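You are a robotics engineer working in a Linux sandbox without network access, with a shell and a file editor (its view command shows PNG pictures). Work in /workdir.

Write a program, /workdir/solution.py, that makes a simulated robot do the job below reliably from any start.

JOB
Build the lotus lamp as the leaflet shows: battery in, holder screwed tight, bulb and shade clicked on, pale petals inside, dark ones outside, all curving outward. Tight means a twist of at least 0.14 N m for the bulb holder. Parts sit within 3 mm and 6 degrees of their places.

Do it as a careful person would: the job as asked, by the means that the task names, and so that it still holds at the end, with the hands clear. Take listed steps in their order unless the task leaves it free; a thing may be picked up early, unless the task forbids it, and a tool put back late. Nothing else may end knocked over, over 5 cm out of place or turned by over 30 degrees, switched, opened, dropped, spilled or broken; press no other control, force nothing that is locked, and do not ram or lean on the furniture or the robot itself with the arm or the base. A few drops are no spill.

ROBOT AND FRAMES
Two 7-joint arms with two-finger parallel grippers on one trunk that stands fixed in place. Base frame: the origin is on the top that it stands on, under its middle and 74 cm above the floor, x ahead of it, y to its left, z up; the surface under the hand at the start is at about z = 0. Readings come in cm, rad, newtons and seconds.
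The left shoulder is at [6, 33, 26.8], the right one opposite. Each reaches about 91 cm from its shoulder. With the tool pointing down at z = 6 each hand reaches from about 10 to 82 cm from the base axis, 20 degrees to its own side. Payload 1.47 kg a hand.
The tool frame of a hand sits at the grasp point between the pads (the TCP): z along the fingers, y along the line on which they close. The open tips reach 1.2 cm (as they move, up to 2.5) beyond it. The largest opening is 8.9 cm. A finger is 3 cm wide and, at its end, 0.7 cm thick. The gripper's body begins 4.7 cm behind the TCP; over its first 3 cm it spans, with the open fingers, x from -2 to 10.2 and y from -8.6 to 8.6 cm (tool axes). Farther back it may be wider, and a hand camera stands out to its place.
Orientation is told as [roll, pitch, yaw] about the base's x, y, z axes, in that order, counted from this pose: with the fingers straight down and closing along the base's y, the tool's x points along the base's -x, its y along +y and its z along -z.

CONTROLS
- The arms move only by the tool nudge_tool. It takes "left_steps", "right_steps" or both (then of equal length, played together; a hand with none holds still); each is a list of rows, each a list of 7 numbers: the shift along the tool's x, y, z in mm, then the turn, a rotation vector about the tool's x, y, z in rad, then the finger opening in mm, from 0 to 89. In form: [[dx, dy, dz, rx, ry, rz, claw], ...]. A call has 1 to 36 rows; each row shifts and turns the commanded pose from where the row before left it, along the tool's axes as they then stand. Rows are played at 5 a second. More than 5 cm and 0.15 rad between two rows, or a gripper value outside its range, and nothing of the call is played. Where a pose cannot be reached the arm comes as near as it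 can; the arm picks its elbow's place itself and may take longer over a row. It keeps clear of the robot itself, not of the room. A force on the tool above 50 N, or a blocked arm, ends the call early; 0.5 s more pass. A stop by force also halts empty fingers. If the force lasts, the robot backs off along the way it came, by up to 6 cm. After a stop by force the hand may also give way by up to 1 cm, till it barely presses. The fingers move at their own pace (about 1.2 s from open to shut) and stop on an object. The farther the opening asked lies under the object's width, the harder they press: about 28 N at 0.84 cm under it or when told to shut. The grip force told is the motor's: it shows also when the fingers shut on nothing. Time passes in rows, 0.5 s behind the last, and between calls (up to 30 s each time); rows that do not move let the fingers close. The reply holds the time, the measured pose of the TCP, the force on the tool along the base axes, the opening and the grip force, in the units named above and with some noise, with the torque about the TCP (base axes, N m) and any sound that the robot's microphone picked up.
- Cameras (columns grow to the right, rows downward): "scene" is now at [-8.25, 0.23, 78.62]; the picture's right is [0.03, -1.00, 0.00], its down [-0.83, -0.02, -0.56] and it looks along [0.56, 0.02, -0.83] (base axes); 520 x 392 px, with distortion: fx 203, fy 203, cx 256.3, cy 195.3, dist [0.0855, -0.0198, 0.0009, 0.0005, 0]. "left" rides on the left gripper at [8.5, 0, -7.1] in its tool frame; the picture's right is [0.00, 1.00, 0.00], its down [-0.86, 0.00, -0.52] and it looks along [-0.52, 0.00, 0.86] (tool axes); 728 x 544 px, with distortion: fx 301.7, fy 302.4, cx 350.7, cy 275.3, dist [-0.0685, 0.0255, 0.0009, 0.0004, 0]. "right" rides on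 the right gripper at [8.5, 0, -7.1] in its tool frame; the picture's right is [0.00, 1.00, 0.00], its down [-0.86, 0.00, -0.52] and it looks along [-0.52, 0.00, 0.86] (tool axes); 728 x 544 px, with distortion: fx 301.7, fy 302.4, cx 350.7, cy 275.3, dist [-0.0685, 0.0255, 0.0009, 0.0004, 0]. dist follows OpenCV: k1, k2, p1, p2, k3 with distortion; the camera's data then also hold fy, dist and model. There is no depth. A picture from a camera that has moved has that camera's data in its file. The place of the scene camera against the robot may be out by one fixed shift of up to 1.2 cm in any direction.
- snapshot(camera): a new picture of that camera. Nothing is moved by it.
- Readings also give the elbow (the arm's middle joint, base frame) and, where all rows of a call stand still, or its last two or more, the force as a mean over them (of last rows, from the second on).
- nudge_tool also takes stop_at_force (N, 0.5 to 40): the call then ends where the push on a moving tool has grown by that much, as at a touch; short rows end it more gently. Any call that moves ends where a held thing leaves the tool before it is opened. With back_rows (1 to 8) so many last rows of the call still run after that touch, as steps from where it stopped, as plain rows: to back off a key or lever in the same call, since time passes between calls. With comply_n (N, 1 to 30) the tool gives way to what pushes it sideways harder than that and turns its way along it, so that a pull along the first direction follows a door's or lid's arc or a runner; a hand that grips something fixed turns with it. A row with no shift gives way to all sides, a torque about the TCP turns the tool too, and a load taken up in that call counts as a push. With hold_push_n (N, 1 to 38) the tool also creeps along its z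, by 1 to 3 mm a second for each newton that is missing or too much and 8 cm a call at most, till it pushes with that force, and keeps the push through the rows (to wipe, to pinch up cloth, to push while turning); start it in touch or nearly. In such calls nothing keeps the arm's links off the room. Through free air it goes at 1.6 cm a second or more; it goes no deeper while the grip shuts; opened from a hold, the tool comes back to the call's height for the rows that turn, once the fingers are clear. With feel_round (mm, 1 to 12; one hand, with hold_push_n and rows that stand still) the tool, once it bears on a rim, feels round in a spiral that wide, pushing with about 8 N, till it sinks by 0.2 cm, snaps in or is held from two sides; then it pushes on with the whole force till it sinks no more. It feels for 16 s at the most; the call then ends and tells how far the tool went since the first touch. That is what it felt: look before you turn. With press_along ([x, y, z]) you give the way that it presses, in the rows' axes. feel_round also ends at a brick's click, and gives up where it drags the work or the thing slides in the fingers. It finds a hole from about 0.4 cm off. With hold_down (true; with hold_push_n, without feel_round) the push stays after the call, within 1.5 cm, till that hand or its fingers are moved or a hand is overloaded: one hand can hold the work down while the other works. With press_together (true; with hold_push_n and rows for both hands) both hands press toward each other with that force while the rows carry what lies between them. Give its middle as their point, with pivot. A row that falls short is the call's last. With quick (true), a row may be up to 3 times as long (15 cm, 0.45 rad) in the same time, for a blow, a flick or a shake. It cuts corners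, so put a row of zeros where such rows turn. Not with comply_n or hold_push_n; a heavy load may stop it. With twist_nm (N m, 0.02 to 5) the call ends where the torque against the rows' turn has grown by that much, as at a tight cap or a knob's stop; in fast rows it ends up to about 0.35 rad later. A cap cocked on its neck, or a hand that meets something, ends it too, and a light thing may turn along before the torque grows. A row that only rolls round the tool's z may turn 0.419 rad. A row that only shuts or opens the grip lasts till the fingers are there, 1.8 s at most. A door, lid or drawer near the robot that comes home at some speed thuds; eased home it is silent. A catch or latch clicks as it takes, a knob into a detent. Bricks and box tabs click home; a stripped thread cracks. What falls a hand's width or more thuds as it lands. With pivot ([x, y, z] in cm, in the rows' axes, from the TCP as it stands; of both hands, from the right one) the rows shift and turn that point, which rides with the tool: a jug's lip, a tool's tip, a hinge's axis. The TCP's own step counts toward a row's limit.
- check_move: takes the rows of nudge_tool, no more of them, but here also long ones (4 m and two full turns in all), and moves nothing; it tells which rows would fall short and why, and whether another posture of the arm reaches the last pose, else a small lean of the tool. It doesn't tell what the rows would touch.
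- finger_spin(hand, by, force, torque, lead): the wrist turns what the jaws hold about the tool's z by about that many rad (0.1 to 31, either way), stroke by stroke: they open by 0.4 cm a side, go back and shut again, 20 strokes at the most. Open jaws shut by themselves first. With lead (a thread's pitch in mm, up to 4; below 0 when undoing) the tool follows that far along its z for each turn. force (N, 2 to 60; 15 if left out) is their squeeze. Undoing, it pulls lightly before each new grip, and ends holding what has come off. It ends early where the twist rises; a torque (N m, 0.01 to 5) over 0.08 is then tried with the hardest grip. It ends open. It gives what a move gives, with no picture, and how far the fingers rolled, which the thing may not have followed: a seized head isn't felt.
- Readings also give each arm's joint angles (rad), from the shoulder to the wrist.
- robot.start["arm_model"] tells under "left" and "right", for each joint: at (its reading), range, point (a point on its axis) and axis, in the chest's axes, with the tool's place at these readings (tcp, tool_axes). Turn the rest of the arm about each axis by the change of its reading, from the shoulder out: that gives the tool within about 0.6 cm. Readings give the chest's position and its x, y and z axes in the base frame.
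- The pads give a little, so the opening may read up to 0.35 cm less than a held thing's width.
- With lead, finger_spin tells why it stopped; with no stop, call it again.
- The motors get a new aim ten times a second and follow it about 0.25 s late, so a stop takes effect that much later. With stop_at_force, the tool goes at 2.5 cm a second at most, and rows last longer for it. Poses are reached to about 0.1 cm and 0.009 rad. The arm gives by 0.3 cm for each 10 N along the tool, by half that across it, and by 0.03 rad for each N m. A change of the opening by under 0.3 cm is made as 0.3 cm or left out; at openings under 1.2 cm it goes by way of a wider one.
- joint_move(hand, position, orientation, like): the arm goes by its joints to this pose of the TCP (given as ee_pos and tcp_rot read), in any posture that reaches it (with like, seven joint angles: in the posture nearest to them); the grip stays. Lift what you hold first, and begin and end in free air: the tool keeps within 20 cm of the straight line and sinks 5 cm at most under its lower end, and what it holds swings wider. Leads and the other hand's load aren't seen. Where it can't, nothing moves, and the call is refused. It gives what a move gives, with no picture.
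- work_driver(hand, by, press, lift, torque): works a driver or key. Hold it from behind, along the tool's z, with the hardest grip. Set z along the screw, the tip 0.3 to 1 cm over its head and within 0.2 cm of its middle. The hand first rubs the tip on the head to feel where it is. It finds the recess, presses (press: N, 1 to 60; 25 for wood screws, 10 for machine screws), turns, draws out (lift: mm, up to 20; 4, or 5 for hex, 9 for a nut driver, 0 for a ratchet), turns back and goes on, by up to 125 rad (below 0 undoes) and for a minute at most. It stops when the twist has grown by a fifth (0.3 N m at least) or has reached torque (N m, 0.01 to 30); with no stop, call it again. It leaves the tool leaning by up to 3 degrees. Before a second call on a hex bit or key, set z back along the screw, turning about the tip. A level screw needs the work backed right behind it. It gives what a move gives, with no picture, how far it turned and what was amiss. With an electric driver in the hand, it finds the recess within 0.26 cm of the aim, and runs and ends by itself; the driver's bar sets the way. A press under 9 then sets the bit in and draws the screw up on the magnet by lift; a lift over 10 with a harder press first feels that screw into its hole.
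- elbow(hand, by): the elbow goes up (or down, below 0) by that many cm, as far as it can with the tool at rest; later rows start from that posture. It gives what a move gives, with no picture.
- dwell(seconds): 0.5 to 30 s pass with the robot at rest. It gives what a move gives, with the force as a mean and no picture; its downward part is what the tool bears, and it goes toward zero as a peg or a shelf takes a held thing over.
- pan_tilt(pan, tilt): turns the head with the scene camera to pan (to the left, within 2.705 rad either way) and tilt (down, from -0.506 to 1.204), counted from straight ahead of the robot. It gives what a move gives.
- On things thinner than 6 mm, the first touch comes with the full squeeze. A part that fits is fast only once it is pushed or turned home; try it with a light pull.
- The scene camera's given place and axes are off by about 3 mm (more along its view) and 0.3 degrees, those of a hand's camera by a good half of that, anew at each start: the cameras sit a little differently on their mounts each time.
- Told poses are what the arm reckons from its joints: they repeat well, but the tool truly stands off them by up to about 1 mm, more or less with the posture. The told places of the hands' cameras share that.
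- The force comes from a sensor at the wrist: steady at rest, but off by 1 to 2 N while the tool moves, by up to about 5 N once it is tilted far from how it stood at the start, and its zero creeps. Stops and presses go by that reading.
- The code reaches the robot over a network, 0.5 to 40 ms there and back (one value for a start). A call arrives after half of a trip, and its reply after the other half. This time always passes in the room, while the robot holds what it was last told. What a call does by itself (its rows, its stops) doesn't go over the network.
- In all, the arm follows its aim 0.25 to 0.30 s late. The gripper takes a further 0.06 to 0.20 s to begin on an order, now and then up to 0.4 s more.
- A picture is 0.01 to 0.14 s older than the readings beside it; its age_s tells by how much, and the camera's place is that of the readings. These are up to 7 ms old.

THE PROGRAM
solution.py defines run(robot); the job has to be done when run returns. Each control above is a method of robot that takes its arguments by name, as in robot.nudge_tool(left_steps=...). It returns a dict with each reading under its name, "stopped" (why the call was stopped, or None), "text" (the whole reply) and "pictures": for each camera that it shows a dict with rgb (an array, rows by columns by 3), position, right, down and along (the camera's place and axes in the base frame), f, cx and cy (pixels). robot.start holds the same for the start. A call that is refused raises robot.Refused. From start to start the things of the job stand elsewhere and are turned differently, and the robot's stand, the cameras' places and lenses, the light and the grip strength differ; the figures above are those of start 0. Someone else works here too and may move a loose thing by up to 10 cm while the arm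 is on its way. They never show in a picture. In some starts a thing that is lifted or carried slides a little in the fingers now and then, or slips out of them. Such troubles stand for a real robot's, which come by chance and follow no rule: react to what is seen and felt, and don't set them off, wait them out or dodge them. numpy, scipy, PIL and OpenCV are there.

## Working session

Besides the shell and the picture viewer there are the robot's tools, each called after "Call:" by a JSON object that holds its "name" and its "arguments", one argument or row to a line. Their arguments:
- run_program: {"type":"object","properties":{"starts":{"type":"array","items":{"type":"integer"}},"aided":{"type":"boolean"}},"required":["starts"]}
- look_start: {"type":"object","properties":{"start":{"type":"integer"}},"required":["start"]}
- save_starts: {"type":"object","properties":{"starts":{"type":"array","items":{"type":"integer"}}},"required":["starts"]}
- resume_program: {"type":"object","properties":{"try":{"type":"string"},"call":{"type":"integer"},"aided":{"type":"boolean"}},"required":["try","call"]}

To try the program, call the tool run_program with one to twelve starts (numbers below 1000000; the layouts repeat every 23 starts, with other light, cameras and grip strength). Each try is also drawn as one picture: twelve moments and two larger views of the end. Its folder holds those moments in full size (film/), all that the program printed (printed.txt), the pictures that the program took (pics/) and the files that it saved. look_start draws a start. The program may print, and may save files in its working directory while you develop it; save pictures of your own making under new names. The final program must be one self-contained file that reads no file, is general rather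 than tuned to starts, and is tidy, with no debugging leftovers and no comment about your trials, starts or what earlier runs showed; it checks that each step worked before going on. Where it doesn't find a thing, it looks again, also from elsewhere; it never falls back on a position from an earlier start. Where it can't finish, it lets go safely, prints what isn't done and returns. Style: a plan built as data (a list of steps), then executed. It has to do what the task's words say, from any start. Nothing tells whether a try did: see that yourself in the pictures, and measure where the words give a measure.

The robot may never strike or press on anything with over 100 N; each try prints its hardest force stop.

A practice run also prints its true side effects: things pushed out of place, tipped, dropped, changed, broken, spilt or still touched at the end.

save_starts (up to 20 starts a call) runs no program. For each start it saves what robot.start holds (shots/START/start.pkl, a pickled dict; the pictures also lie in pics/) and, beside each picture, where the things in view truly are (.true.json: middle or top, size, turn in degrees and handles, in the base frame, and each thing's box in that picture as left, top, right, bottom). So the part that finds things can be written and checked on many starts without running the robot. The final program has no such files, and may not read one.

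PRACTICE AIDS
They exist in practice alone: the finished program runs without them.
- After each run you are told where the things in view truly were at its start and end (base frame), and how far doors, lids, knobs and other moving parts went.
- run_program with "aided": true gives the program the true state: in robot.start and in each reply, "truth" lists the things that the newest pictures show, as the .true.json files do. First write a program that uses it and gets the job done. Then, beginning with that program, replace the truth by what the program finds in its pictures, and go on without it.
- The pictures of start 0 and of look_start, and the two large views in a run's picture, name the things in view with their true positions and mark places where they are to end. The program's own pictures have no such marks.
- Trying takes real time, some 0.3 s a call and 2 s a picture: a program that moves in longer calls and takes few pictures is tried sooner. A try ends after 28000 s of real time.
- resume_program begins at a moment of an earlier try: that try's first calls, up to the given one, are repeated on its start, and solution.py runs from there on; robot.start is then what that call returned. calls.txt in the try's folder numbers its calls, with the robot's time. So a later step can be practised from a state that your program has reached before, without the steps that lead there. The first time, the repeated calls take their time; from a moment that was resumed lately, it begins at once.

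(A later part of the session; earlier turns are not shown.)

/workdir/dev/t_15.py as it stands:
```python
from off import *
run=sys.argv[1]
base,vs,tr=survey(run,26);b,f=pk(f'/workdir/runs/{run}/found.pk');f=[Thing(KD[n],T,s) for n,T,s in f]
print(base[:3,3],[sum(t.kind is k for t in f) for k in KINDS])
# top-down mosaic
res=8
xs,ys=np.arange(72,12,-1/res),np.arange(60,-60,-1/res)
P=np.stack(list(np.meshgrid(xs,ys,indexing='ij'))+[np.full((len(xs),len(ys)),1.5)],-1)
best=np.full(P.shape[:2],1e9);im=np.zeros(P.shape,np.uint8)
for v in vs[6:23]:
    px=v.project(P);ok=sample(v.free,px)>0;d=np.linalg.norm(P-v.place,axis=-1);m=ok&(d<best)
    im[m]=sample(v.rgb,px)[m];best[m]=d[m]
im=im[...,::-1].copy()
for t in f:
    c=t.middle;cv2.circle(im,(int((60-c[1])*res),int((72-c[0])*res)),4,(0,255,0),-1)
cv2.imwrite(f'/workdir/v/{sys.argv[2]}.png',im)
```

```bash
cd /workdir; for s in 124 135 125 117 116 119 130 126 129 121; do echo == $s; grep -E "====|!!!!|RES drag |put_down|Not done|built" runs/040_start$s/log.txt | grep -B1 -vE "====" | grep -v "^--" | cut -c1-130; done
```

```text
== 124
RES ==== holder screwed tight t140.2 n89 cpu54
RES !!!! Misfit the holder does not come tight at its height 
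RES !!!! Misfit the holder does not come tight at its height 
RES !!!! Misfit the holder does not come tight at its height 
RES put_down {}
RES !!!! Trouble the right hand fell short: None 
RES put_down {}
RES !!!! Trouble the right hand fell short: None 
RES put_down {}
RES !!!! Changed something is in the way of laying the holder down 
RES put_down {}
RES !!!! Trouble the right hand fell short: None 
RES put_down {}
RES !!!! Trouble the right hand fell short: None 
RES put_down {}
RES !!!! Trouble the right hand fell short: None 
RES put_down {}
RES !!!! Trouble the right hand fell short: None 
RES put_down {}
RES !!!! Changed something is in the way of laying the holder down 
RES put_down {}
RES put_down {}
RES put_down {}
RES put_down {}
Not done: holder screwed tight, bulb clicked on, shade clicked on, pale petal in socket 1, pale petal in socket 3, pale petal in s
== 135
RES ==== battery in t57.8 n52 cpu59
RES !!!! Changed the battery is not where it was 
RES ==== holder screwed tight t178.4 n114 cpu70
RES !!!! Misfit the holder does not come tight at its height 
RES !!!! Trouble the left arm was stopped on its way: None 
RES !!!! Trouble the holder has slipped out of the right hand 
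RES !!!! Trouble the holder lies the other way round 
RES !!!! Trouble the holder lies the other way round 
RES !!!! Misfit the holder does not come tight at its height 
RES !!!! Trouble the left arm was stopped on its way: None 
RES !!!! Trouble the holder has slipped out of the right hand 
RES !!!! Missing no holder is to be seen 
RES !!!! Missing no holder is to be seen 
RES !!!! Missing no holder is to be seen 
Not done: holder screwed tight, bulb clicked on, shade clicked on, pale petal in socket 1, pale petal in socket 3, pale petal in s
== 125
RES ==== holder screwed tight t137.9 n88 cpu49
RES !!!! Misfit the holder does not come tight at its height 
RES !!!! Misfit the holder does not come tight at its height 
RES !!!! Misfit the holder does not come tight at its height 
RES put_down {}
RES !!!! Trouble the right hand fell short: None 
RES put_down {}
RES !!!! Trouble the right hand fell short: None 
RES put_down {}
RES !!!! Changed something is in the way of laying the holder down 
RES put_down {}
RES !!!! Changed something is in the way of laying the holder down 
RES put_down {}
RES !!!! Trouble the right hand fell short: None 
RES put_down {}
RES !!!! Trouble the right hand fell short: None 
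RES put_down {}
RES !!!! Changed something is in the way of laying the holder down 
RES put_down {}
RES !!!! Changed something is in the way of laying the holder down 
RES put_down {}
RES put_down {}
RES put_down {}
RES put_down {}
Not done: holder screwed tight, bulb clicked on, shade clicked on, pale petal in socket 1, pale petal in socket 3, pale petal in s
== 117
RES ==== battery in t55.2 n52 cpu50
RES !!!! Trouble the battery lies the other way round 
RES ==== holder screwed tight t201.2 n129 cpu57
RES !!!! Misfit the holder does not come tight at its height 
RES !!!! Trouble the left arm was stopped on its way: None 
RES !!!! Trouble the holder has slipped out of the right hand 
RES !!!! Misfit the holder does not come tight at its height 
RES !!!! Awkward the right hand finds no way to the lamp 
RES put_down {}
RES !!!! Trouble there is no place to put the holder down 
RES put_down {}
RES !!!! Trouble the right hand fell short: None 
RES put_down {}
RES !!!! Trouble the right hand fell short: None 
RES put_down {}
RES !!!! Changed something is in the way of laying the holder down 
RES put_down {}
RES !!!! Trouble the right hand fell short: None 
RES put_down {}
RES !!!! Trouble the right hand fell short: None 
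RES put_down {}
RES put_down {}
RES put_down {}
RES put_down {}
Not done: holder screwed tight, bulb clicked on, shade clicked on, pale petal in socket 1, pale petal in socket 3, pale petal in s
== 116
RES ==== holder screwed tight t180.8 n115 cpu47
RES !!!! Misfit the holder does not come tight at its height 
RES !!!! Misfit the holder does not come tight at its height 
RES !!!! Misfit the holder does not come tight at its height 
RES put_down {}
RES !!!! Changed something is in the way of laying the holder down 
RES put_down {}
RES !!!! Changed something is in the way of laying the holder down 
RES put_down {}
RES !!!! Changed something is in the way of laying the holder down 
RES put_down {}
RES !!!! Changed something is in the way of laying the holder down 
RES put_down {}
RES !!!! Changed something is in the way of laying the holder down 
RES put_down {}
RES !!!! Changed something is in the way of laying the holder down 
RES put_down {}
RES !!!! Changed something is in the way of laying the holder down 
RES put_down {}
RES !!!! Changed something is in the way of laying the holder down 
RES put_down {}
RES put_down {}
RES put_down {}
RES put_down {}
Not done: holder screwed tight, bulb clicked on, shade clicked on, pale petal in socket 1, pale petal in socket 3, pale petal in s
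== 119
RES ==== holder screwed tight t140.8 n87 cpu54
RES !!!! Misfit the holder does not come tight at its height 
RES ==== pale petal in socket 4 t902.8 n516 cpu82
RES drag pale petal [ 54.54 -15.36   2.11] n516
RES ==== dark petal in socket 8 t1462.6 n949 cpu116
The lamp is built.
== 130
RES ==== battery in t57.1 n54 cpu85
RES put_down {}
RES !!!! Changed something is in the way of laying the dark petal down 
RES !!!! Trouble the left arm was stopped on its way: stopped (left hand): the held thing left the tool; the commanded pose is now
RES !!!! Trouble the left hand fell short: None 
RES !!!! Missing no battery is to be seen 
RES !!!! Missing no battery is to be seen 
RES !!!! Missing no battery is to be seen 
RES !!!! Missing no battery is to be seen 
RES !!!! Missing no battery is to be seen 
RES !!!! Missing no battery is to be seen 
RES !!!! Trouble the right arm was stopped on its way: stopped (right hand): the arm was blocked (forearm on something outside); t
RES !!!! Missing no battery is to be seen 
Not done: battery in, holder screwed tight, bulb clicked on, shade clicked on, pale petal in socket 1, pale petal in socket 3, pal
== 126
RES ==== holder screwed tight t187.3 n118 cpu70
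RES !!!! Misfit the holder does not come tight at its height 
RES !!!! Misfit the holder does not come tight at its height 
RES !!!! Misfit the holder does not come tight at its height 
RES put_down {}
RES !!!! Trouble the right hand fell short: None 
RES put_down {}
RES !!!! Changed something is in the way of laying the holder down 
RES put_down {}
RES !!!! Changed something is in the way of laying the holder down 
RES put_down {}
RES !!!! Changed something is in the way of laying the holder down 
RES put_down {}
RES !!!! Changed something is in the way of laying the holder down 
RES put_down {}
RES !!!! Changed something is in the way of laying the holder down 
RES put_down {}
RES !!!! Changed something is in the way of laying the holder down 
RES put_down {}
RES !!!! Changed something is in the way of laying the holder down 
RES put_down {}
RES put_down {}
RES put_down {}
RES put_down {}
Not done: holder screwed tight, bulb clicked on, shade clicked on, pale petal in socket 1, pale petal in socket 3, pale petal in s
== 129
RES ==== battery in t61.8 n54 cpu52
RES !!!! Trouble the battery lies the other way round 
RES ==== holder screwed tight t204.3 n132 cpu62
RES !!!! Misfit the holder does not come tight at its height 
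RES !!!! Misfit the holder does not come tight at its height 
RES !!!! Misfit the holder does not come tight at its height 
RES put_down {}
RES !!!! Trouble the right hand fell short: None 
RES put_down {}
RES !!!! Trouble the right hand fell short: None 
RES put_down {}
RES !!!! Trouble the right hand fell short: None 
RES put_down {}
RES !!!! Trouble the right hand fell short: None 
RES put_down {}
RES !!!! Changed something is in the way of laying the holder down 
RES put_down {}
RES !!!! Changed something is in the way of laying the holder down 
RES put_down {}
RES !!!! Changed something is in the way of laying the holder down 
RES put_down {}
RES !!!! Changed something is in the way of laying the holder down 
RES put_down {}
RES put_down {}
RES put_down {}
RES put_down {}
Not done: holder screwed tight, bulb clicked on, shade clicked on, pale petal in socket 1, pale petal in socket 3, pale petal in s
== 121
RES ==== battery in t55.1 n52 cpu42
RES !!!! Trouble the battery lies the other way round 
RES ==== holder screwed tight t195.9 n128 cpu50
RES !!!! Misfit the holder does not come tight at its height 
RES !!!! Misfit the holder does not come tight at its height 
RES !!!! Misfit the holder does not come tight at its height 
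RES put_down {}
RES !!!! Changed something is in the way of laying the holder down 
RES put_down {}
RES !!!! Changed something is in the way of laying the holder down 
RES put_down {}
RES !!!! Changed something is in the way of laying the holder down 
RES put_down {}
RES !!!! Changed something is in the way of laying the holder down 
RES put_down {}
RES !!!! Changed something is in the way of laying the holder down 
RES put_down {}
RES !!!! Changed something is in the way of laying the holder down 
RES put_down {}
RES !!!! Changed something is in the way of laying the holder down 
RES put_down {}
RES !!!! Changed something is in the way of laying the holder down 
RES put_down {}
RES put_down {}
RES put_down {}
RES put_down {}
Not done: holder screwed tight, bulb clicked on, shade clicked on, pale petal in socket 1, pale petal in socket 3, pale petal in s
```

```bash
cd /workdir; awk '/==== holder/{p=1} p' runs/040_start125/log.txt | grep -v snap | cut -c1-230 | sed -n '18,75p'
```

```text
#99 t154.3 nudge R [44.16, 1.98, 12.1] [-0.003, -0.002, -1.593] F[0.1, 0.0, -0.5] w4.75 g26.8 T0.0  
RES   look_ahead.steady 1v s0.54 foot[-0.01  0.01 -0.06] r[  0.   0. 120.] 
RES   look_ahead.steady 1v s0.55 foot[ 0.04  0.01 -0.13] r[  0.   0. 120.] 
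RES base moved [ 0. -0.  0.] [ 0. -0. -0.] 
#101 t158.2 nudge R [44.09, 1.92, 11.41] [-0.002, -0.004, 0.494] F[0.1, 0.1, -0.5] w4.75 g27.2 T0.0  
RES   look_ahead.steady 1v s0.57 foot[ 0.02 -0.01  0.  ] r[-0.  0.  0.] 
RES   look_ahead.steady 1v s0.57 foot[ 0.04 -0.01 -0.  ] r[-0.  0.  0.] 
RES base moved [-0.02  0.03  0.  ] [-0.  0. -0.] 
#103 t159.2 nudge R [44.09, 1.96, 11.06] [-0.002, -0.003, 0.497] F[0.1, 0.0, -0.4] w4.75 g27.2 T0.0  
#104 t159.9 nudge R [44.15, 1.99, 10.69] [-0.002, -0.003, 0.497] F[0.1, 0.0, -0.3] w4.75 g27.1 T0.01  
#105 t162.9 nudge R [44.07, 2.03, 8.82] [-0.004, -0.003, 0.497] F[0.1, 0.3, 0.2] w4.75 g27.0 T0.01 {'stop_at_force': 4} stopped in row 12 (right hand): the force on the tool changed by as much as was asked; the commanded pose now 
RES   feel short0.45 F[0.1 0.3 0.2]
#106 t163.8 nudge R [44.08, 2.03, 8.82] [-0.004, -0.003, 0.497] F[-2.7, -1.3, 2.9] w4.75 g27.2 T-0.02  
RES   bear [0.02 0.06 0.45] F[-2.7 -1.3  2.9]
RES   lowered [0.03 0.03 0.95] F[-2.7 -1.3  2.9] w4.75
#107 t165.4 nudge R [44.07, 2.03, 8.81] [-0.004, -0.003, 0.497] F[0.2, 0.1, 0.0] w5.96 g0.1 T0.0  
#108 t166.4 nudge R [44.07, 2.03, 8.81] [-0.004, -0.003, 0.497] F[0.1, 0.1, 0.0] w6.97 g0.0 T0.0  
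#109 t167.3 nudge R [44.19, 2.04, 8.87] [0.0, 0.003, 0.499] F[0.1, -0.1, -0.2] w6.97 g0.1 T0.01  
#110 t224.0 finge R [44.05, 2.0, 8.17] [-0.002, -0.005, -2.444] F[0.2, -0.6, 0.2] w7.07 g0.0 T0.01 {'by': 15.5, 'force': 25, 'torque': 0.25, 'lead': np.float64(2.0)} fingers rolled: 15.499 | strokes: 6
#111 t224.7 nudge R [44.04, 1.97, 8.19] [-0.002, -0.005, -2.29] F[0.0, -0.3, 0.1] w7.07 g0.0 T0.01  
#112 t226.8 nudge R [44.03, 1.99, 8.19] [-0.002, -0.005, -2.29] F[-0.1, -0.2, 0.1] w4.72 g22.0 T0.0  
RES   squeeze True w4.72/4.80 g22.0
#113 t233.3 nudge R [44.03, 1.96, 8.08] [0.0, 0.0, 1.595] F[0.8, 0.6, 0.2] w4.72 g21.6 T-0.02 {'twist_nm': 0.1} 
#114 t235.2 nudge R [44.05, 2.0, 8.18] [0.01, 0.0, 1.595] F[0.0, -0.3, 0.2] w7.04 g0.1 T0.02  
RES tighten False
#115 t237.4 nudge R [44.06, 1.99, 8.2] [0.0, -0.007, -2.416] F[0.4, -0.4, 0.2] w7.04 g0.1 T0.0  
#116 t239.5 nudge R [44.04, 2.02, 8.23] [0.0, -0.007, -2.417] F[-0.2, -0.1, 0.2] w4.81 g27.1 T-0.01  
RES   squeeze True w4.81/4.80 g27.1
#117 t241.9 nudge R [44.05, 2.0, 8.2] [-0.002, -0.007, -3.031] F[0.1, -0.4, 0.0] w4.81 g27.2 T-0.11 {'twist_nm': 0.1} stopped in row 8 (right hand): the torque grew by the amount asked; the commanded pose is now the measured one
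#118 t243.3 nudge R [44.04, 2.0, 8.19] [0.0, -0.007, -3.031] F[0.0, -0.4, 0.0] w7.0 g0.1 T0.01  
RES tighten False
#119 t244.4 nudge R [44.05, 1.92, 8.17] [-0.005, -0.003, -2.316] F[0.0, -0.5, -0.1] w7.0 g0.1 T0.0  
#120 t246.3 nudge R [44.02, 1.96, 8.21] [-0.005, -0.002, -2.316] F[-0.4, 0.0, 0.2] w4.75 g27.7 T0.0  
RES   squeeze True w4.75/4.80 g27.7
#121 t247.2 nudge R [44.02, 1.96, 8.21] [-0.005, -0.002, -2.334] F[-0.4, -0.2, 0.2] w4.75 g27.3 T-0.12 {'twist_nm': 0.1} stopped in row 2 (right hand): the torque grew by the amount asked; the commanded pose is now the measured on
#122 t248.3 nudge R [44.02, 1.96, 8.2] [-0.005, -0.003, -2.334] F[-0.1, -0.4, 0.1] w6.97 g0.0 T0.01  
RES tighten False
#123 t249.1 nudge R [44.02, 1.96, 8.21] [-0.005, -0.002, -2.275] F[-0.1, -0.4, -0.1] w6.97 g0.1 T0.02  
#124 t250.9 nudge R [44.02, 1.96, 8.22] [-0.006, -0.002, -2.272] F[0.0, -0.2, 0.1] w4.75 g27.5 T0.03  
RES   squeeze True w4.75/4.80 g27.5
#125 t251.8 nudge R [44.02, 1.96, 8.21] [-0.005, -0.001, -2.287] F[-0.4, -0.2, 0.3] w4.75 g27.4 T-0.13 {'twist_nm': 0.1} stopped in row 2 (right hand): the torque grew by the amount asked; the commanded pose is now the measured on
#126 t252.9 nudge R [44.02, 1.96, 8.21] [-0.005, -0.002, -2.281] F[-0.1, -0.3, 0.1] w6.97 g0.0 T0.0  
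RES tighten False
#127 t253.7 nudge R [44.02, 1.96, 8.21] [-0.005, -0.002, -2.281] F[-0.2, -0.4, 0.0] w6.97 g0.0 T0.0  
#128 t255.5 nudge R [44.0, 1.96, 8.23] [-0.006, -0.002, -2.273] F[-0.2, -0.3, 0.3] w4.75 g27.3 T0.01  
RES   squeeze True w4.75/4.80 g27.3
#129 t256.4 nudge R [44.0, 1.96, 8.23] [-0.005, -0.002, -2.283] F[-0.1, -0.2, 0.4] w4.75 g26.8 T-0.14 {'twist_nm': 0.1} stopped in row 2 (right hand): the torque grew by the amount asked; the commanded pose is now the measured one
#130 t257.5 nudge R [44.0, 1.96, 8.22] [-0.005, -0.002, -2.283] F[0.1, -0.5, 0.1] w7.04 g0.1 T0.0  
RES tighten False
#131 t259.1 nudge R [44.03, 1.92, 13.23] [-0.005, -0.002, -2.283] F[0.0, -0.2, -0.1] w7.04 g0.1 T0.0  
#132 t259.8 nudge R [44.1, 1.91, 17.25] [-0.005, 0.0, -2.283] F[0.1, -0.5, 0.3] w8.84 g0.1 T0.0  
RES base moved [0.1  0.03 0.  ] [ 0. -0. -0.] 
#134 t261.0 nudge R [44.16, 1.96, 13.84] [0.0, 0.0, -2.283] F[-0.3, -0.3, 0.1] w8.84 g0.2 T0.0  
#135 t263.0 nudge R [44.17, 1.96, 13.87] [0.0, 0.002, -2.283] F[0.0, -0.4, 0.2] w0.0 g22.5 T0.0  
#136 t267.3 nudge R [44.23, 2.03, 10.45] [0.0, 0.002, -2.283] F[-0.2, -0.4, 0.4] w0.0 g22.3 T0.0 {'stop_at_force': 4} stopped in row 19 (right hand): the force on the tool changed by as much as was asked; the commanded pose now li
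RES   feel short0.88 F[-0.2 -0.4  0.4]
#137 t268.3 nudge R [44.23, 2.04, 10.45] [0.0, 0.0, -2.283] F[-0.5, -0.8, 2.7] w0.0 g22.1 T0.0  
#138 t269.2 nudge R [44.23, 2.05, 10.45] [0.0, 0.0, -2.283] F[-2.1, -2.2, 6.4] w0.0 g22.0 T-0.01  
```

```bash
cd /workdir; awk '/take_back/{p=1} p' runs/040_start125/log.txt | grep -v snap | cut -c1-200 | sed -n '1,34p'; echo ......; awk '/put_down/{p=1} p' runs/040_start125/log.txt | grep -v snap | cut -c1-220 | sed -n '1,24p'
```

```text
RES take_back (np.float64(0.08157434178053613), 'does not come tight at its height')
#142 t278.2 nudge R [44.2, 2.01, 8.05] [0.0, 0.002, -2.283] F[0.1, -0.4, 0.5] w6.84 g0.1 T0.0 {'stop_at_force': 4} 
RES   feel short0.00 F[ 0.1 -0.4  0.5]
#143 t346.3 finge R [43.99, 1.96, 8.9] [-0.012, -0.003, 1.044] F[-0.2, -0.2, 0.1] w7.04 g0.1 T0.01 {'by': -30, 'force': 25, 'torque': 0.75, 'lead': np.float64(-2.0)} fingers rolled: -15.882 | strokes:
#144 t348.2 nudge R [43.99, 1.96, 8.91] [-0.012, -0.003, 1.046] F[-0.2, -0.4, 0.2] w4.75 g22.0 T0.01  
RES   squeeze True w4.75/4.80 g22.0
#145 t350.0 nudge R [43.99, 1.89, 12.35] [-0.011, -0.003, 1.044] F[0.0, -0.2, -10.2] w4.75 g21.5 T0.01  
#146 t351.8 nudge R [44.2, 1.95, 20.41] [0.0, -0.002, 1.044] F[0.3, 0.4, -10.5] w4.75 g22.2 T0.0  
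holder screwed tight: the holder does not come tight at its height
RES !!!! Misfit the holder does not come tight at its height 
RES look_for_base
#147 t355.0 joint R [43.78, -33.39, 33.7] [-0.228, -0.146, -0.665] F[-0.3, -0.2, -10.0] w4.75 g21.6 q[ 0.2 -0.3 -0.1  2.  -0.3  1.5 -2.3]  
#148 t356.1 joint R [40.03, -38.05, 28.01] [-0.002, -0.005, -1.084] F[-0.2, -0.4, -9.6] w4.75 g21.7 q[ 0.4 -0.5 -0.4  2.3 -0.2  1.3 -2. ]  
#149 t357.7 joint L [38.43, 2.07, 21.11] [-0.006, 0.344, 3.14] F[0.0, -0.3, -0.4] w8.87 g0.0 q[ 1.3 -0.2 -0.4  2.4 -0.5  0.8  1.2]  
RES base moved [0. 0. 0.] [0. 0. 0.] same
#151 t359.4 nudge L [45.23, 9.37, 19.02] [0.456, -0.179, -2.981] F[-0.5, -0.4, -0.4] w8.87 g0.0 T0.03  
RES base moved [0. 0. 0.] [0. 0. 0.] same
#153 t362.9 joint L [43.55, 8.23, 19.94] [-0.216, -0.328, -0.876] F[-0.2, -0.4, -0.5] w8.87 g0.1 q[ 1.3 -0.2 -0.8  2.4  0.2  0.7  2.6]  
RES base moved [0. 0. 0.] [0. 0. 0.] same
RES show ()
#155 t364.7 joint L [39.98, 38.09, 28.02] [0.004, -0.002, -1.082] F[-0.2, -0.3, -0.4] w8.87 g0.1 q[ 0.8 -0.7 -0.7  2.3 -0.4  1.4  2.3]  
#156 t366.1 joint R [44.07, -9.99, 23.86] [-0.002, 0.005, -0.541] F[-0.2, -0.3, -10.3] w4.75 g21.6 q[ 0.7 -0.1 -0.2  2.1 -0.   1.1 -2. ]  
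#158 t372.5 joint L [43.98, 2.9, 21.79] [0.004, 1.468, 1.576] F[-0.4, -0.3, -0.6] w8.87 g0.0 q[ 0.5  0.1 -0.3  2.4  1.7  1.4 -2.6]  
RES   measure.make_out 1v s0.57 foot[-0.08 -0.    0.07] r[  -0.   -0. -180.] 
RES   measure.make_out 1v s0.58 foot[-0.13  0.    0.14] r[   2.    0. -180.] 
RES   measure.make_out 2v s0.56 foot[-0.1  -0.    0.08] r[   0.   -0. -180.] 
RES   measure.make_out 2v s0.56 foot[-0.02  0.    0.01] r[-0. -0. -0.] 
RES   measure.make_out 2v s0.56 foot[ 0.04 -0.   -0.06] r[-0.  1. -0.] 
RES bring n159
#160 t375.6 joint L [39.98, 38.06, 28.04] [0.003, 0.004, 1.203] F[-0.2, -0.5, -0.4] w8.87 g0.0 q[ 0.5 -0.5 -0.5  2.3 -0.3  1.3 -1.8]  
#161 t377.2 nudge R [44.06, 2.04, 12.22] [-0.003, 0.0, -0.286] F[0.3, -0.7, -9.8] w4.75 g22.1 T0.0  
RES   look_ahead.steady 1v s0.55 foot[-0.    0.   -0.01] r[0. 0. 0.] 
RES   look_ahead.steady 1v s0.56 foot[ 0.01  0.   -0.02] r[0. 0. 0.] 
RES base moved [0. 0. 0.] [0. 0. 0.] same
......
RES put_down {}
#280 t794.8 joint L [39.94, 38.1, 28.01] [-0.002, -0.007, -1.084] F[-0.4, -0.2, -0.7] w8.87 g0.1 q[ 0.4 -0.5 -0.5  2.3 -0.2  1.3  2.1]  
#281 t797.3 joint R [60.03, -28.15, 16.81] [-0.003, 0.002, -0.525] F[-0.2, -0.2, -10.0] w4.72 g27.5 q[ 0.4  0.3 -0.4  1.8  0.1  1.  -2.6]  
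#282 t798.5 nudge R [60.66, -27.87, 10.04] [0.002, -0.01, -0.522] F[-0.1, 2.2, 7.4] w4.75 g26.9 T0.05  
holder screwed tight: the right hand fell short: None
RES !!!! Trouble the right hand fell short: None 
RES put_down {}
#283 t800.8 nudge R [59.64, -28.23, 15.62] [-0.005, 0.007, -0.525] F[-0.2, -0.3, -10.0] w4.72 g26.7 T0.01  
holder screwed tight: the right hand fell short: None
RES !!!! Trouble the right hand fell short: None 
RES put_down {}
#284 t802.1 nudge R [60.0, -28.12, 16.71] [0.005, 0.007, -0.526] F[-0.3, -0.3, -10.4] w4.72 g27.0 T0.0  
#285 t803.3 nudge R [60.43, -27.99, 9.87] [-0.002, 0.0, -0.523] F[-2.3, -0.2, 7.4] w4.75 g27.1 T0.08  
#286 t804.2 nudge R [60.44, -28.01, 9.85] [-0.002, 0.0, -0.523] F[-0.1, -0.8, -8.5] w4.75 g27.4 T0.01 {'stop_at_force': 3} stopped in row 2 (right hand): the force on the tool changed by as much as was asked; the command
RES   feel short5.08 F[-0.1 -0.8 -8.5]
holder screwed tight: something is in the way of laying the holder down
RES !!!! Changed something is in the way of laying the holder down 
#287 t806.8 joint R [40.12, -38.02, 27.98] [-0.003, -0.002, -1.084] F[-0.3, -0.2, -10.3] w4.75 g26.9 q[ 0.4 -0.5 -0.5  2.3 -0.2  1.3 -2. ]  
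#288 t809.2 joint L [55.78, -22.06, 21.22] [0.117, 0.384, -3.105] F[-0.2, -0.7, -0.7] w8.87 g0.0 q[ 0.9  0.8  0.   1.1 -0.3  1.   1. ]  
#290 t810.8 nudge L [47.43, -21.93, 20.48] [0.128, 0.543, -3.098] F[0.1, -0.5, -0.7] w8.87 g0.1 T0.04  
RES stock [ 60.04 -28.01] [0, 0, 1, 1, 8, 8] cpu57 mem243
RES put_down {}
#292 t814.1 joint L [39.83, 38.13, 27.95] [0.005, 0.003, -1.883] F[-0.2, -0.8, -0.7] w8.87 g0.0 q[ 0.4 -0.5 -0.5  2.3 -0.2  1.3  1.3]  
#293 t816.9 nudge R [60.05, -28.13, 16.93] [0.002, 0.005, -0.528] F[-0.5, 0.0, -10.2] w4.75 g26.8 T0.01  
```

```bash
cd /workdir; grep "finge" runs/040_start125/log.txt | cut -c100-420; for s in 117 129 121 135; do echo == $s; grep -E "RES" runs/040_start$s/log.txt | awk '/==== battery/{p=1} p' | head -12 | cut -c1-170; done
```

```text
{'by': 15.5, 'force': 25, 'torque': 0.25, 'lead': np.float64(2.0)} fingers rolled: 15.499 | strokes: 6
{'by': -30, 'force': 25, 'torque': 0.75, 'lead': np.float64(-2.0)} fingers rolled: -15.882 | strokes: 6
by': 15.5, 'force': 25, 'torque': 0.25, 'lead': np.float64(2.0)} fingers rolled: 15.499 | strokes: 6
{'by': -30, 'force': 25, 'torque': 0.75, 'lead': np.float64(-2.0)} fingers rolled: -15.882 | strokes: 6
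'by': 15.5, 'force': 25, 'torque': 0.25, 'lead': np.float64(2.0)} fingers rolled: 15.499 | strokes: 6
 {'by': -30, 'force': 25, 'torque': 0.75, 'lead': np.float64(-2.0)} fingers rolled: -15.882 | strokes: 6
== 117
RES ==== battery in t55.2 n52 cpu50
RES pick right battery [ 63.11 -26.28   2.65] w3.0/4.4 at[ 0.   -0.    4.37] tilt0.03 m2.12 endTrue
RES   pick s0.52 fill0.87 d[-0.01  0.01 -0.2 ] r[-0.  0.  0.] err[ 0.1  -0.07 -0.15] dtilt1
RES   pick s0.62 fill0.88 d[-0.11 -0.12 -0.39] r[-0. -0.  0.] err[-0.01 -0.19 -0.54] dtilt179
RES !!!! Trouble the battery lies the other way round 
RES pick right battery [ 62.99 -26.39   2.06] w3.0/4.4 at[ 0.    0.   -1.17] tilt0.02 m2.12 endFalse
RES   pick s0.61 fill0.89 d[-0.   -0.01 -0.  ] r[-0. -0. -0.] err[-0.01 -0.2  -0.54] dtilt179
RES   pick s0.59 fill0.89 d[-0.   -0.   -0.01] r[-0.  0.  0.] err[-0.02 -0.21 -0.55] dtilt1
RES   pick s0.56 fill0.83 d[-0.    0.03  0.23] r[-0. -0.  0.] err[-0.01 -0.18 -0.31] dtilt179
RES   pick s0.56 fill0.83 d[0.01 0.02 0.06] r[-0.  0. -0.] err[-0.01 -0.15 -0.25] dtilt1
RES   feel short0.00 F[-0.2 -0.1  0.2]
RES   squeeze True w3.01/3.00 g27.1
== 129
RES ==== battery in t61.8 n54 cpu52
RES pick right battery [ 55.66 -16.64   2.96] w3.0/4.4 at[0.   0.   4.37] tilt0.07 m2.12 endTrue
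RES   pick s0.48 fill0.80 d[ 0.03 -0.01 -0.07] r[-0. -0.  0.] err[0.2  0.05 0.28] dtilt4
RES   pick s0.57 fill0.82 d[-0.37 -0.18 -0.91] r[0. 0. 0.] err[-0.18 -0.13 -0.63] dtilt176
RES !!!! Trouble the battery lies the other way round 
RES pick right battery [ 55.32 -16.83   1.97] w3.0/4.4 at[ 0.    0.   -1.17] tilt0.06 m1.87 endFalse
RES   pick s0.53 fill0.84 d[0.04 0.14 0.  ] r[ 0.  0. -0.] err[-0.13  0.   -0.63] dtilt176
RES   pick s0.52 fill0.84 d[0.04 0.01 0.08] r[ 0. -0.  0.] err[-0.1   0.01 -0.55] dtilt3
RES   pick s0.51 fill0.86 d[ 0.08 -0.04  0.35] r[ 0.  1. -0.] err[-0.06 -0.03 -0.28] dtilt177
RES   pick s0.55 fill0.84 d[ 0.1  -0.01  0.18] r[ 0. -1. -0.] err[ 0.04 -0.04 -0.1 ] dtilt3
RES   feel short0.00 F[ 0.  -0.1  0. ]
RES   squeeze True w3.04/3.00 g19.3
== 121
RES ==== battery in t55.1 n52 cpu42
RES pick right battery [ 53.7  -14.39   2.54] w3.0/4.4 at[0.   0.   4.37] tilt0.03 m2.12 endTrue
RES   pick s0.48 fill0.77 d[ 0.02  0.02 -0.14] r[ 0. -0.  0.] err[ 0.02 -0.07 -0.2 ] dtilt2
RES   pick s0.58 fill0.80 d[ 0.12  0.24 -0.58] r[-0. -0. -0.] err[ 0.14  0.17 -0.78] dtilt179
RES !!!! Trouble the battery lies the other way round 
RES pick right battery [ 53.84 -14.13   1.82] w3.0/4.4 at[-0.   -0.   -1.17] tilt0.03 m2.12 endFalse
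RES   pick s0.53 fill0.79 d[ 0.01  0.02 -0.01] r[-0. -0. -0.] err[ 0.15  0.19 -0.79] dtilt179
RES   pick s0.56 fill0.81 d[ 0.13  0.24 -0.5 ] r[-0.  0.  0.] err[ 0.28  0.43 -1.28] dtilt1
RES   pick s0.51 fill0.78 d[-0.05 -0.04  0.3 ] r[-0. -0. -0.] err[ 0.1   0.15 -0.49] dtilt179
RES   pick s0.54 fill0.78 d[-0.04 -0.07  0.2 ] r[-0.  0.  0.] err[ 0.06  0.07 -0.29] dtilt0
RES   feel short0.00 F[-0.1  0.2 -0.3]
RES   squeeze True w3.01/3.00 g16.9
== 135
RES ==== battery in t57.8 n52 cpu59
RES pick right battery [ 33.25 -26.57   2.63] w3.0/4.4 at[0.14 0.25 4.68] tilt0.30 m1.73 endTrue
RES   pick s0.68 fill0.79 d[-0.07 -0.12 -0.23] r[-0. -0.  0.] err[-0.12 -0.19 -0.2 ] dtilt1
RES   pick s0.73 fill0.81 d[-0.06 -0.1  -0.15] r[-0.  0.  0.] err[-0.18 -0.29 -0.36] dtilt179
RES   pick s0.36 fill0.00 d[-0.04 -0.07 -0.1 ] r[-0. -0. -0.] err[-6.36 -0.06 -0.3 ] dtilt1
RES !!!! Changed the battery is not where it was 
RES   best_of s0.69 fill0.77 d[0. 0. 0.] r[ 0. -0.  0.] err[-0.04  0.01 -0.05] dtilt1
RES   best_of s0.15 fill0.28 d[ 0.68 -0.25 -0.82] r[ -4. -28.  -1.] err[ 0.64 -0.25 -1.02] dtilt62
RES   best_of s0.16 fill0.27 d[ 0.17 -0.   -0.8 ] r[-2. -6. -0.] err[ 0.13  0.   -1.  ] dtilt84
RES   best_of s0.14 fill0.31 d[ 0.3  -0.05 -0.6 ] r[16.  1. -1.] err[ 0.26 -0.04 -0.8 ] dtilt91
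RES   best_of s0.15 fill0.25 d[ 0.48 -0.1  -0.37] r[ 4. 13. -0.] err[ 0.44 -0.09 -0.57] dtilt103
RES   best_of s0.16 fill0.19 d[ 0.14 -0.09 -0.61] r[14.  8. -2.] err[ 0.1  -0.09 -0.81] dtilt98
```

```bash
cd /workdir; awk '/==== battery/{p=1} p' runs/040_start130/log.txt | grep -v snap | cut -c1-200 | sed -n '1,62p'
```

```text
RES ==== battery in t57.1 n54 cpu85
RES pick left dark petal [46.29 14.31  2.48] w5.1/6.5 at[-0.75  0.86  5.06] tilt0.00 m0.65 endFalse
#55 t92.1 joint L [47.89, 15.11, 14.25] [0.002, 0.002, 0.407] F[0.5, -0.3, 0.0] w8.88 g0.1 q[ 1.3  0.1 -0.9  2.2  0.1  0.9 -2.4]  
RES   pick s0.71 fill0.78 d[-0.02  0.01 -0.12] r[ 1. -1. -1.] err[-0.13 -0.27 -0.04] dtilt-2 dyaw1
RES   pick s0.60 fill0.76 d[ 0.03 -0.12 -0.36] r[ 23. -16. -34.] err[-0.06 -0.55 -0.71] dtilt58 dyaw-180
#57 t93.3 nudge L [47.88, 15.11, 14.25] [0.002, 0.002, 0.407] F[0.4, -0.4, -0.3] w6.48 g0.0 T-0.01  
#58 t94.7 nudge L [48.06, 15.13, 7.48] [0.016, 0.031, 0.4] F[0.5, 0.1, 0.1] w6.48 g0.0 T0.0  
RES   pick s0.70 fill0.84 d[0.01 0.01 0.05] r[-0. -0. -0.] err[-0.12 -0.27  0.01] dtilt-2 dyaw1
RES   pick s0.54 fill0.80 d[-0.09 -0.25 -0.07] r[ 27. -16. -34.] err[-0.16 -0.67 -0.36] dtilt62 dyaw-179
#60 t95.5 nudge L [48.05, 15.07, 6.79] [0.028, 0.028, 0.401] F[0.7, -0.3, 0.2] w6.48 g0.0 T-0.01  
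#61 t98.5 nudge L [47.95, 15.1, 3.26] [0.028, 0.026, 0.402] F[0.4, -0.1, 0.0] w6.48 g0.0 T0.0 {'stop_at_force': 4} 
RES   feel short0.00 F[ 0.4 -0.1  0. ]
#62 t99.8 nudge L [47.96, 15.09, 3.29] [0.026, 0.026, 0.401] F[0.6, -0.5, 0.7] w5.04 g7.1 T0.0  
RES   squeeze True w5.04/5.08 g7.1
#63 t101.2 nudge L [47.93, 15.15, 5.23] [0.026, 0.026, 0.401] F[0.1, 0.0, -0.3] w5.04 g7.5 T-0.01 {'stop_at_force': 12} 
#64 t102.3 nudge L [47.91, 15.18, 15.18] [-0.002, 0.002, 0.41] F[0.5, -0.3, -0.3] w5.04 g7.9 T-0.03  
RES put_down {}
#65 t107.7 joint L [58.89, 12.61, 15.27] [0.002, 0.004, -2.213] F[0.6, -0.1, 0.1] w5.04 g7.5 q[ 1.1  0.5 -0.8  1.7  0.4  1.1  1. ]  
#66 t108.6 nudge L [58.87, 12.62, 7.25] [0.0, 0.004, -2.215] F[0.4, -0.6, 0.1] w5.04 g7.5 T0.0  
#67 t109.8 nudge L [58.76, 12.55, 6.56] [0.003, 0.003, -2.215] F[0.3, -0.2, 0.6] w5.04 g7.5 T-0.02 {'stop_at_force': 3} stopped in row 3 (left hand): the force on the tool changed by as much as was as
RES   feel short3.31 F[ 0.3 -0.2  0.6]
battery in: something is in the way of laying the dark petal down
RES !!!! Changed something is in the way of laying the dark petal down 
#68 t111.8 nudge L [58.86, 12.58, 14.55] [-0.002, -0.002, -2.215] F[0.3, 0.0, -0.1] w5.04 g7.9 T-0.01  
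#69 t113.1 joint L [56.81, 18.53, 19.41] [0.011, 0.01, -2.257] F[2.7, 7.0, 3.2] w4.68 g0.2 q[ 1.   0.3 -0.8  1.9  0.2  1.1  1. ]  stopped (left hand): the held thing left the tool; the commanded pose 
battery in: the left arm was stopped on its way: stopped (left hand): the held thing left the tool; the commanded pose is now the measured one
RES !!!! Trouble the left arm was stopped on its way: stopped (left hand): the held thing left the tool; the commanded pose is now the measured one 
#70 t114.9 nudge L [51.37, 6.11, 20.47] [0.108, 0.455, -1.55] F[0.5, 0.2, 0.4] w8.88 g0.1 T0.0  
#72 t116.8 nudge L [55.88, 7.54, 20.71] [-0.136, 0.374, -2.424] F[0.6, -0.2, -0.2] w8.88 g0.1 T0.03  
battery in: the left hand fell short: None
RES !!!! Trouble the left hand fell short: None 
battery in: no battery is to be seen
RES !!!! Missing no battery is to be seen 
#73 t118.9 joint L [39.95, 38.22, 28.01] [0.002, 0.0, -1.883] F[-0.1, -0.4, 0.4] w8.88 g0.0 q[ 0.5 -0.5 -0.5  2.3 -0.3  1.3  1.3]  
#74 t120.3 joint R [30.2, -5.33, 21.06] [0.002, 0.237, -3.142] F[0.0, 0.5, -0.1] w8.88 g0.0 q[ 1.  -0.4 -0.1  2.6 -0.3  0.9  1.1]  
#76 t121.9 nudge R [31.22, -18.15, 21.0] [0.059, 0.255, 2.534] F[-0.5, 0.3, 0.8] w8.88 g0.0 T0.01  
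#78 t124.2 joint R [47.57, -8.79, 43.04] [-1.081, 0.259, 2.534] F[-0.4, -0.1, -1.0] w8.88 g0.1 q[ 0.6 -0.6 -0.1  2.5  0.9  0.3  0.2]  
#79 t127.1 joint R [31.23, -32.09, 21.03] [0.061, 0.26, 2.536] F[0.0, 0.4, 0.3] w8.88 g0.1 q[ 1.3 -0.5 -0.7  2.5  2.5 -1.1 -1.6]  
#81 t128.7 nudge R [41.14, -29.38, 20.48] [0.0, 0.335, -3.141] F[0.3, 0.1, 0.1] w8.88 g0.0 T-0.01  
#83 t130.3 nudge R [42.34, -16.86, 20.45] [0.0, 0.333, -2.471] F[0.2, 0.3, -0.4] w8.88 g0.0 T-0.03  
#85 t133.3 joint R [55.9, -0.57, 42.64] [-0.41, 1.081, -2.742] F[-0.1, -0.2, -1.3] w8.88 g0.1 q[ 1.5 -0.3 -0.8  2.2  0.8  0.1 -0.8]  
#86 t135.3 joint R [42.35, 0.05, 20.42] [-0.005, 0.338, -2.475] F[-0.6, 0.5, -0.4] w8.88 g0.1 q[ 1.8 -0.2 -1.1  2.3 -0.4  0.6  0.4]  
#88 t137.2 nudge R [52.13, -5.41, 19.98] [0.002, 0.442, -3.14] F[-0.3, 0.5, 0.3] w8.88 g0.0 T-0.04  
#90 t138.8 nudge R [53.13, -18.13, 20.04] [-0.064, 0.417, 2.489] F[-0.1, 0.1, 0.3] w8.88 g0.1 T-0.02  
#92 t140.4 nudge R [53.13, -32.17, 20.02] [-0.063, 0.417, 2.49] F[0.2, 0.3, 0.5] w8.88 g0.1 T-0.03  
#94 t142.2 joint R [39.9, -38.21, 28.05] [0.0, 0.003, 1.999] F[0.0, 0.6, 0.2] w8.88 g0.0 q[ 0.4 -0.5 -0.5  2.3 -0.2  1.3  1.2]  
#95 t144.5 joint L [31.63, 5.61, 20.94] [-0.068, 0.263, -2.494] F[0.8, -0.1, 0.2] w8.88 g0.1 q[ 0.8 -0.2  0.2  2.3 -0.2  1.1  1.7]  
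#97 t146.1 nudge L [31.63, 21.58, 20.94] [-0.066, 0.263, -2.492] F[0.2, 0.0, -0.1] w8.88 g0.1 T0.0  
#99 t148.3 joint L [31.58, 35.41, 20.92] [-0.063, 0.263, -2.492] F[0.4, 0.1, 0.3] w8.88 g0.1 q[ 1.  -1.2 -0.6  2.8 -0.9  1.5  1.4]  
#101 t150.5 nudge L [42.49, 29.51, 20.48] [0.0, 0.337, -2.47] F[0.4, -0.4, 0.2] w8.88 g0.0 T0.01  
#103 t152.1 nudge L [41.2, 17.0, 20.4] [-0.005, 0.333, 3.138] F[0.1, 0.1, -0.2] w8.88 g0.1 T-0.01  
#105 t153.6 nudge L [52.23, 9.05, 19.97] [0.0, 0.431, -3.14] F[0.5, -0.1, -0.2] w8.88 g0.3 T0.0  
#107 t155.9 nudge L [53.43, 21.42, 20.11] [0.065, 0.415, -2.447] F[0.5, -0.1, 0.0] w8.88 g0.3 T0.01  
#109 t157.3 nudge L [53.42, 35.45, 20.0] [0.069, 0.414, -2.449] F[0.5, 0.1, 0.0] w8.88 g0.1 T0.01  
RES   best_of s0.11 fill0.96 d[-0.05 -0.02 -0.08] r[-0.  0.  0.] 
RES   best_of s0.12 fill0.97 d[-0.97  0.09  0.45] r[-1. 14.  1.] 
RES   best_of s0.10 fill0.97 d[ 0.06 -0.01  1.22] r[10.  8.  3.] 
RES   best_of s0.12 fill0.97 d[ 0.69 -0.56  0.37] r[-4. -6.  0.] 
RES   best_of s0.13 fill0.97 d[ 0.25  1.29 -0.05] r[22.  8.  3.] 
RES   best_of s0.11 fill0.95 d[-1.57  0.1   0.15] r[-5. -7. -2.] 
RES   best_of s0.09 fill0.92 d[-0.59  0.28 -0.42] r[  8. -13.  -1.] 
RES   best_of s0.09 fill0.95 d[-0.28 -1.09  0.04] r[1. 0. 0.] 
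```

View /workdir/runs/040_start130/film.png

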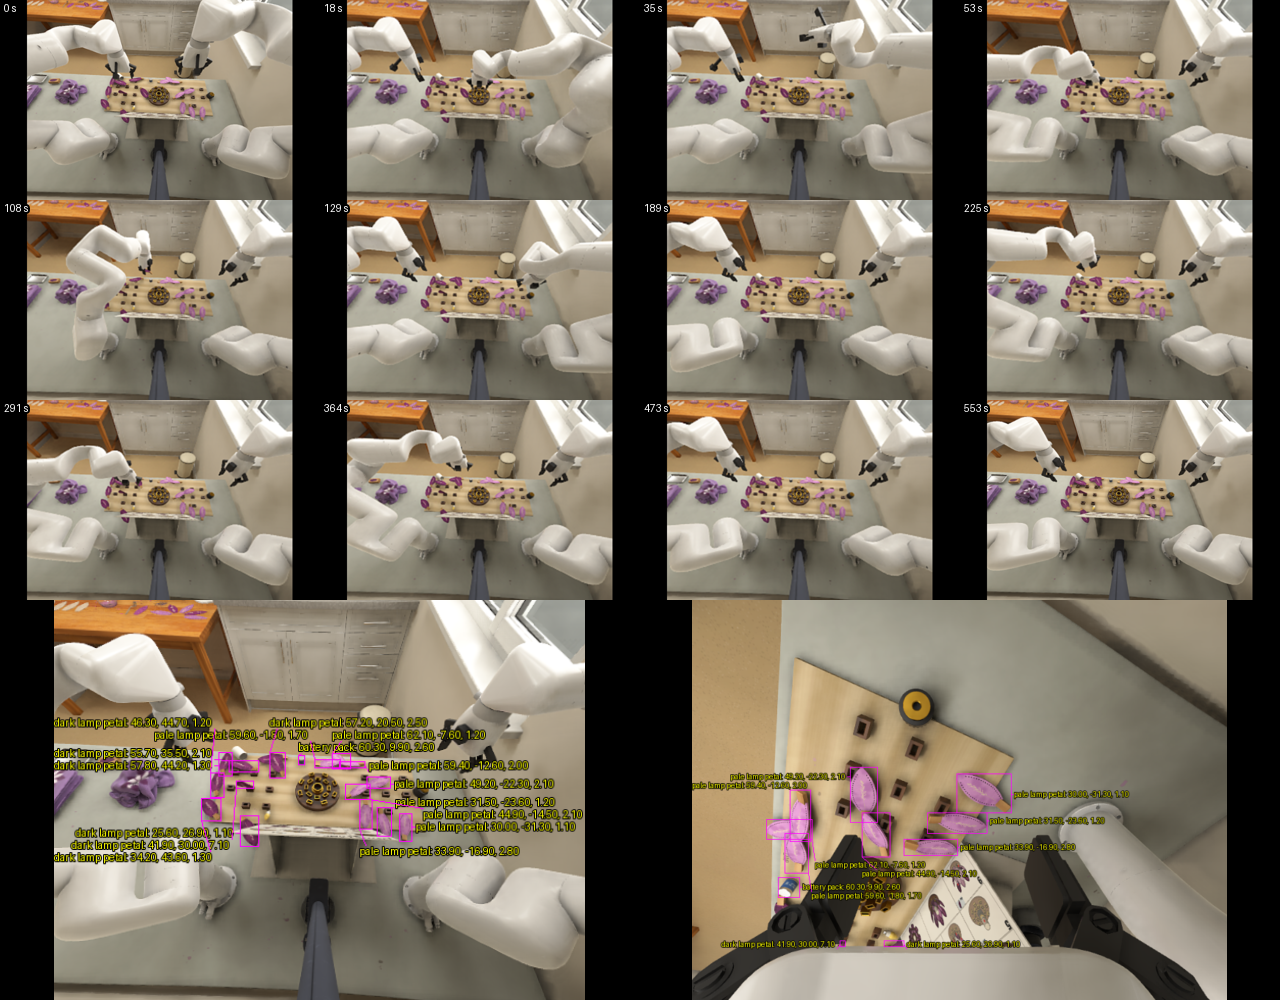

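```bash
cd /workdir; grep -E "RES stock|blocked|RES base \[" runs/040_start130/log.txt | cut -c1-420; grep -B6 "blocked" runs/040_start130/log.txt | grep -v snap | cut -c1-200 | head; cd dev; python3 t_15.py 040_start130 b
```

```text
RES base [43.88  1.77 -0.  ] [-0.  0. -0.] [array([-0.03, -0.18,  0.  ]), array([ 0.03,  0.18, -0.  ])]
RES stock [42.88  1.77] [0, 1, 1, 0, 5, 7] cpu85 mem268
RES stock [42.88  1.77] [0, 0, 1, 1, 4, 8] cpu144 mem269
RES stock [42.88  1.77] [0, 0, 1, 1, 4, 8] cpu177 mem269
RES stock [42.88  1.77] [0, 1, 1, 1, 8, 8] cpu206 mem272
RES stock [42.88  1.77] [0, 0, 1, 1, 5, 8] cpu243 mem272
RES stock [42.88  1.77] [0, 0, 1, 1, 6, 8] cpu277 mem274
#270 t481.9 joint R [48.19, -24.34, 51.76] [-1.475, 0.426, 2.05] F[0.6, -0.6, -0.8] w8.88 g0.0 q[ 0.6 -0.8 -0.2  2.4  1.7 -0.1 -0.7]  the right forearm leant on something, up to 55 N | hardest press of base, trunk or arm so far: 53 N | stops so far: 1 | stopped (right hand): the arm was blocked (forearm on something outside); the commanded pose is now the measured one
battery in: the right arm was stopped on its way: stopped (right hand): the arm was blocked (forearm on something outside); the commanded pose is now the measured one
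RES !!!! Trouble the right arm was stopped on its way: stopped (right hand): the arm was blocked (forearm on something outside); the commanded pose is now the measured one 
RES stock [42.88  1.77] [0, 0, 1, 1, 6, 8] cpu311 mem274
#264 t473.4 nudge L [39.94, 38.06, 28.06] [0.004, 0.009, -1.878] F[0.7, 0.1, 0.3] w8.88 g0.0 T-0.03  
#265 t474.9 joint R [30.24, -7.37, 24.0] [0.002, 0.245, -3.142] F[0.2, 0.2, 0.3] w8.88 g0.0 q[ 1.  -0.5 -0.1  2.5 -0.3  1.   1.1]  
#267 t476.5 nudge R [31.3, -20.11, 23.88] [0.051, 0.266, 2.53] F[0.5, 0.7, 0.7] w8.88 g0.1 T-0.05  
#269 t478.8 joint R [48.71, -11.38, 48.31] [-1.178, 0.349, 2.48] F[0.4, -0.1, -0.9] w8.88 g0.1 q[ 0.6 -0.6 -0.1  2.4  0.9  0.3  0.1]  
#270 t481.9 joint R [48.19, -24.34, 51.76] [-1.475, 0.426, 2.05] F[0.6, -0.6, -0.8] w8.88 g0.0 q[ 0.6 -0.8 -0.2  2.4  1.7 -0.1 -0.7]  the right forearm leant on something, up to 55 N | hardest press o
battery in: the right arm was stopped on its way: stopped (right hand): the arm was blocked (forearm on something outside); the commanded pose is now the measured one
RES !!!! Trouble the right arm was stopped on its way: stopped (right hand): the arm was blocked (forearm on something outside); the commanded pose is now the measured one 
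[43.88  1.77 -0.  ] [0, 1, 1, 0, 5, 7]
```

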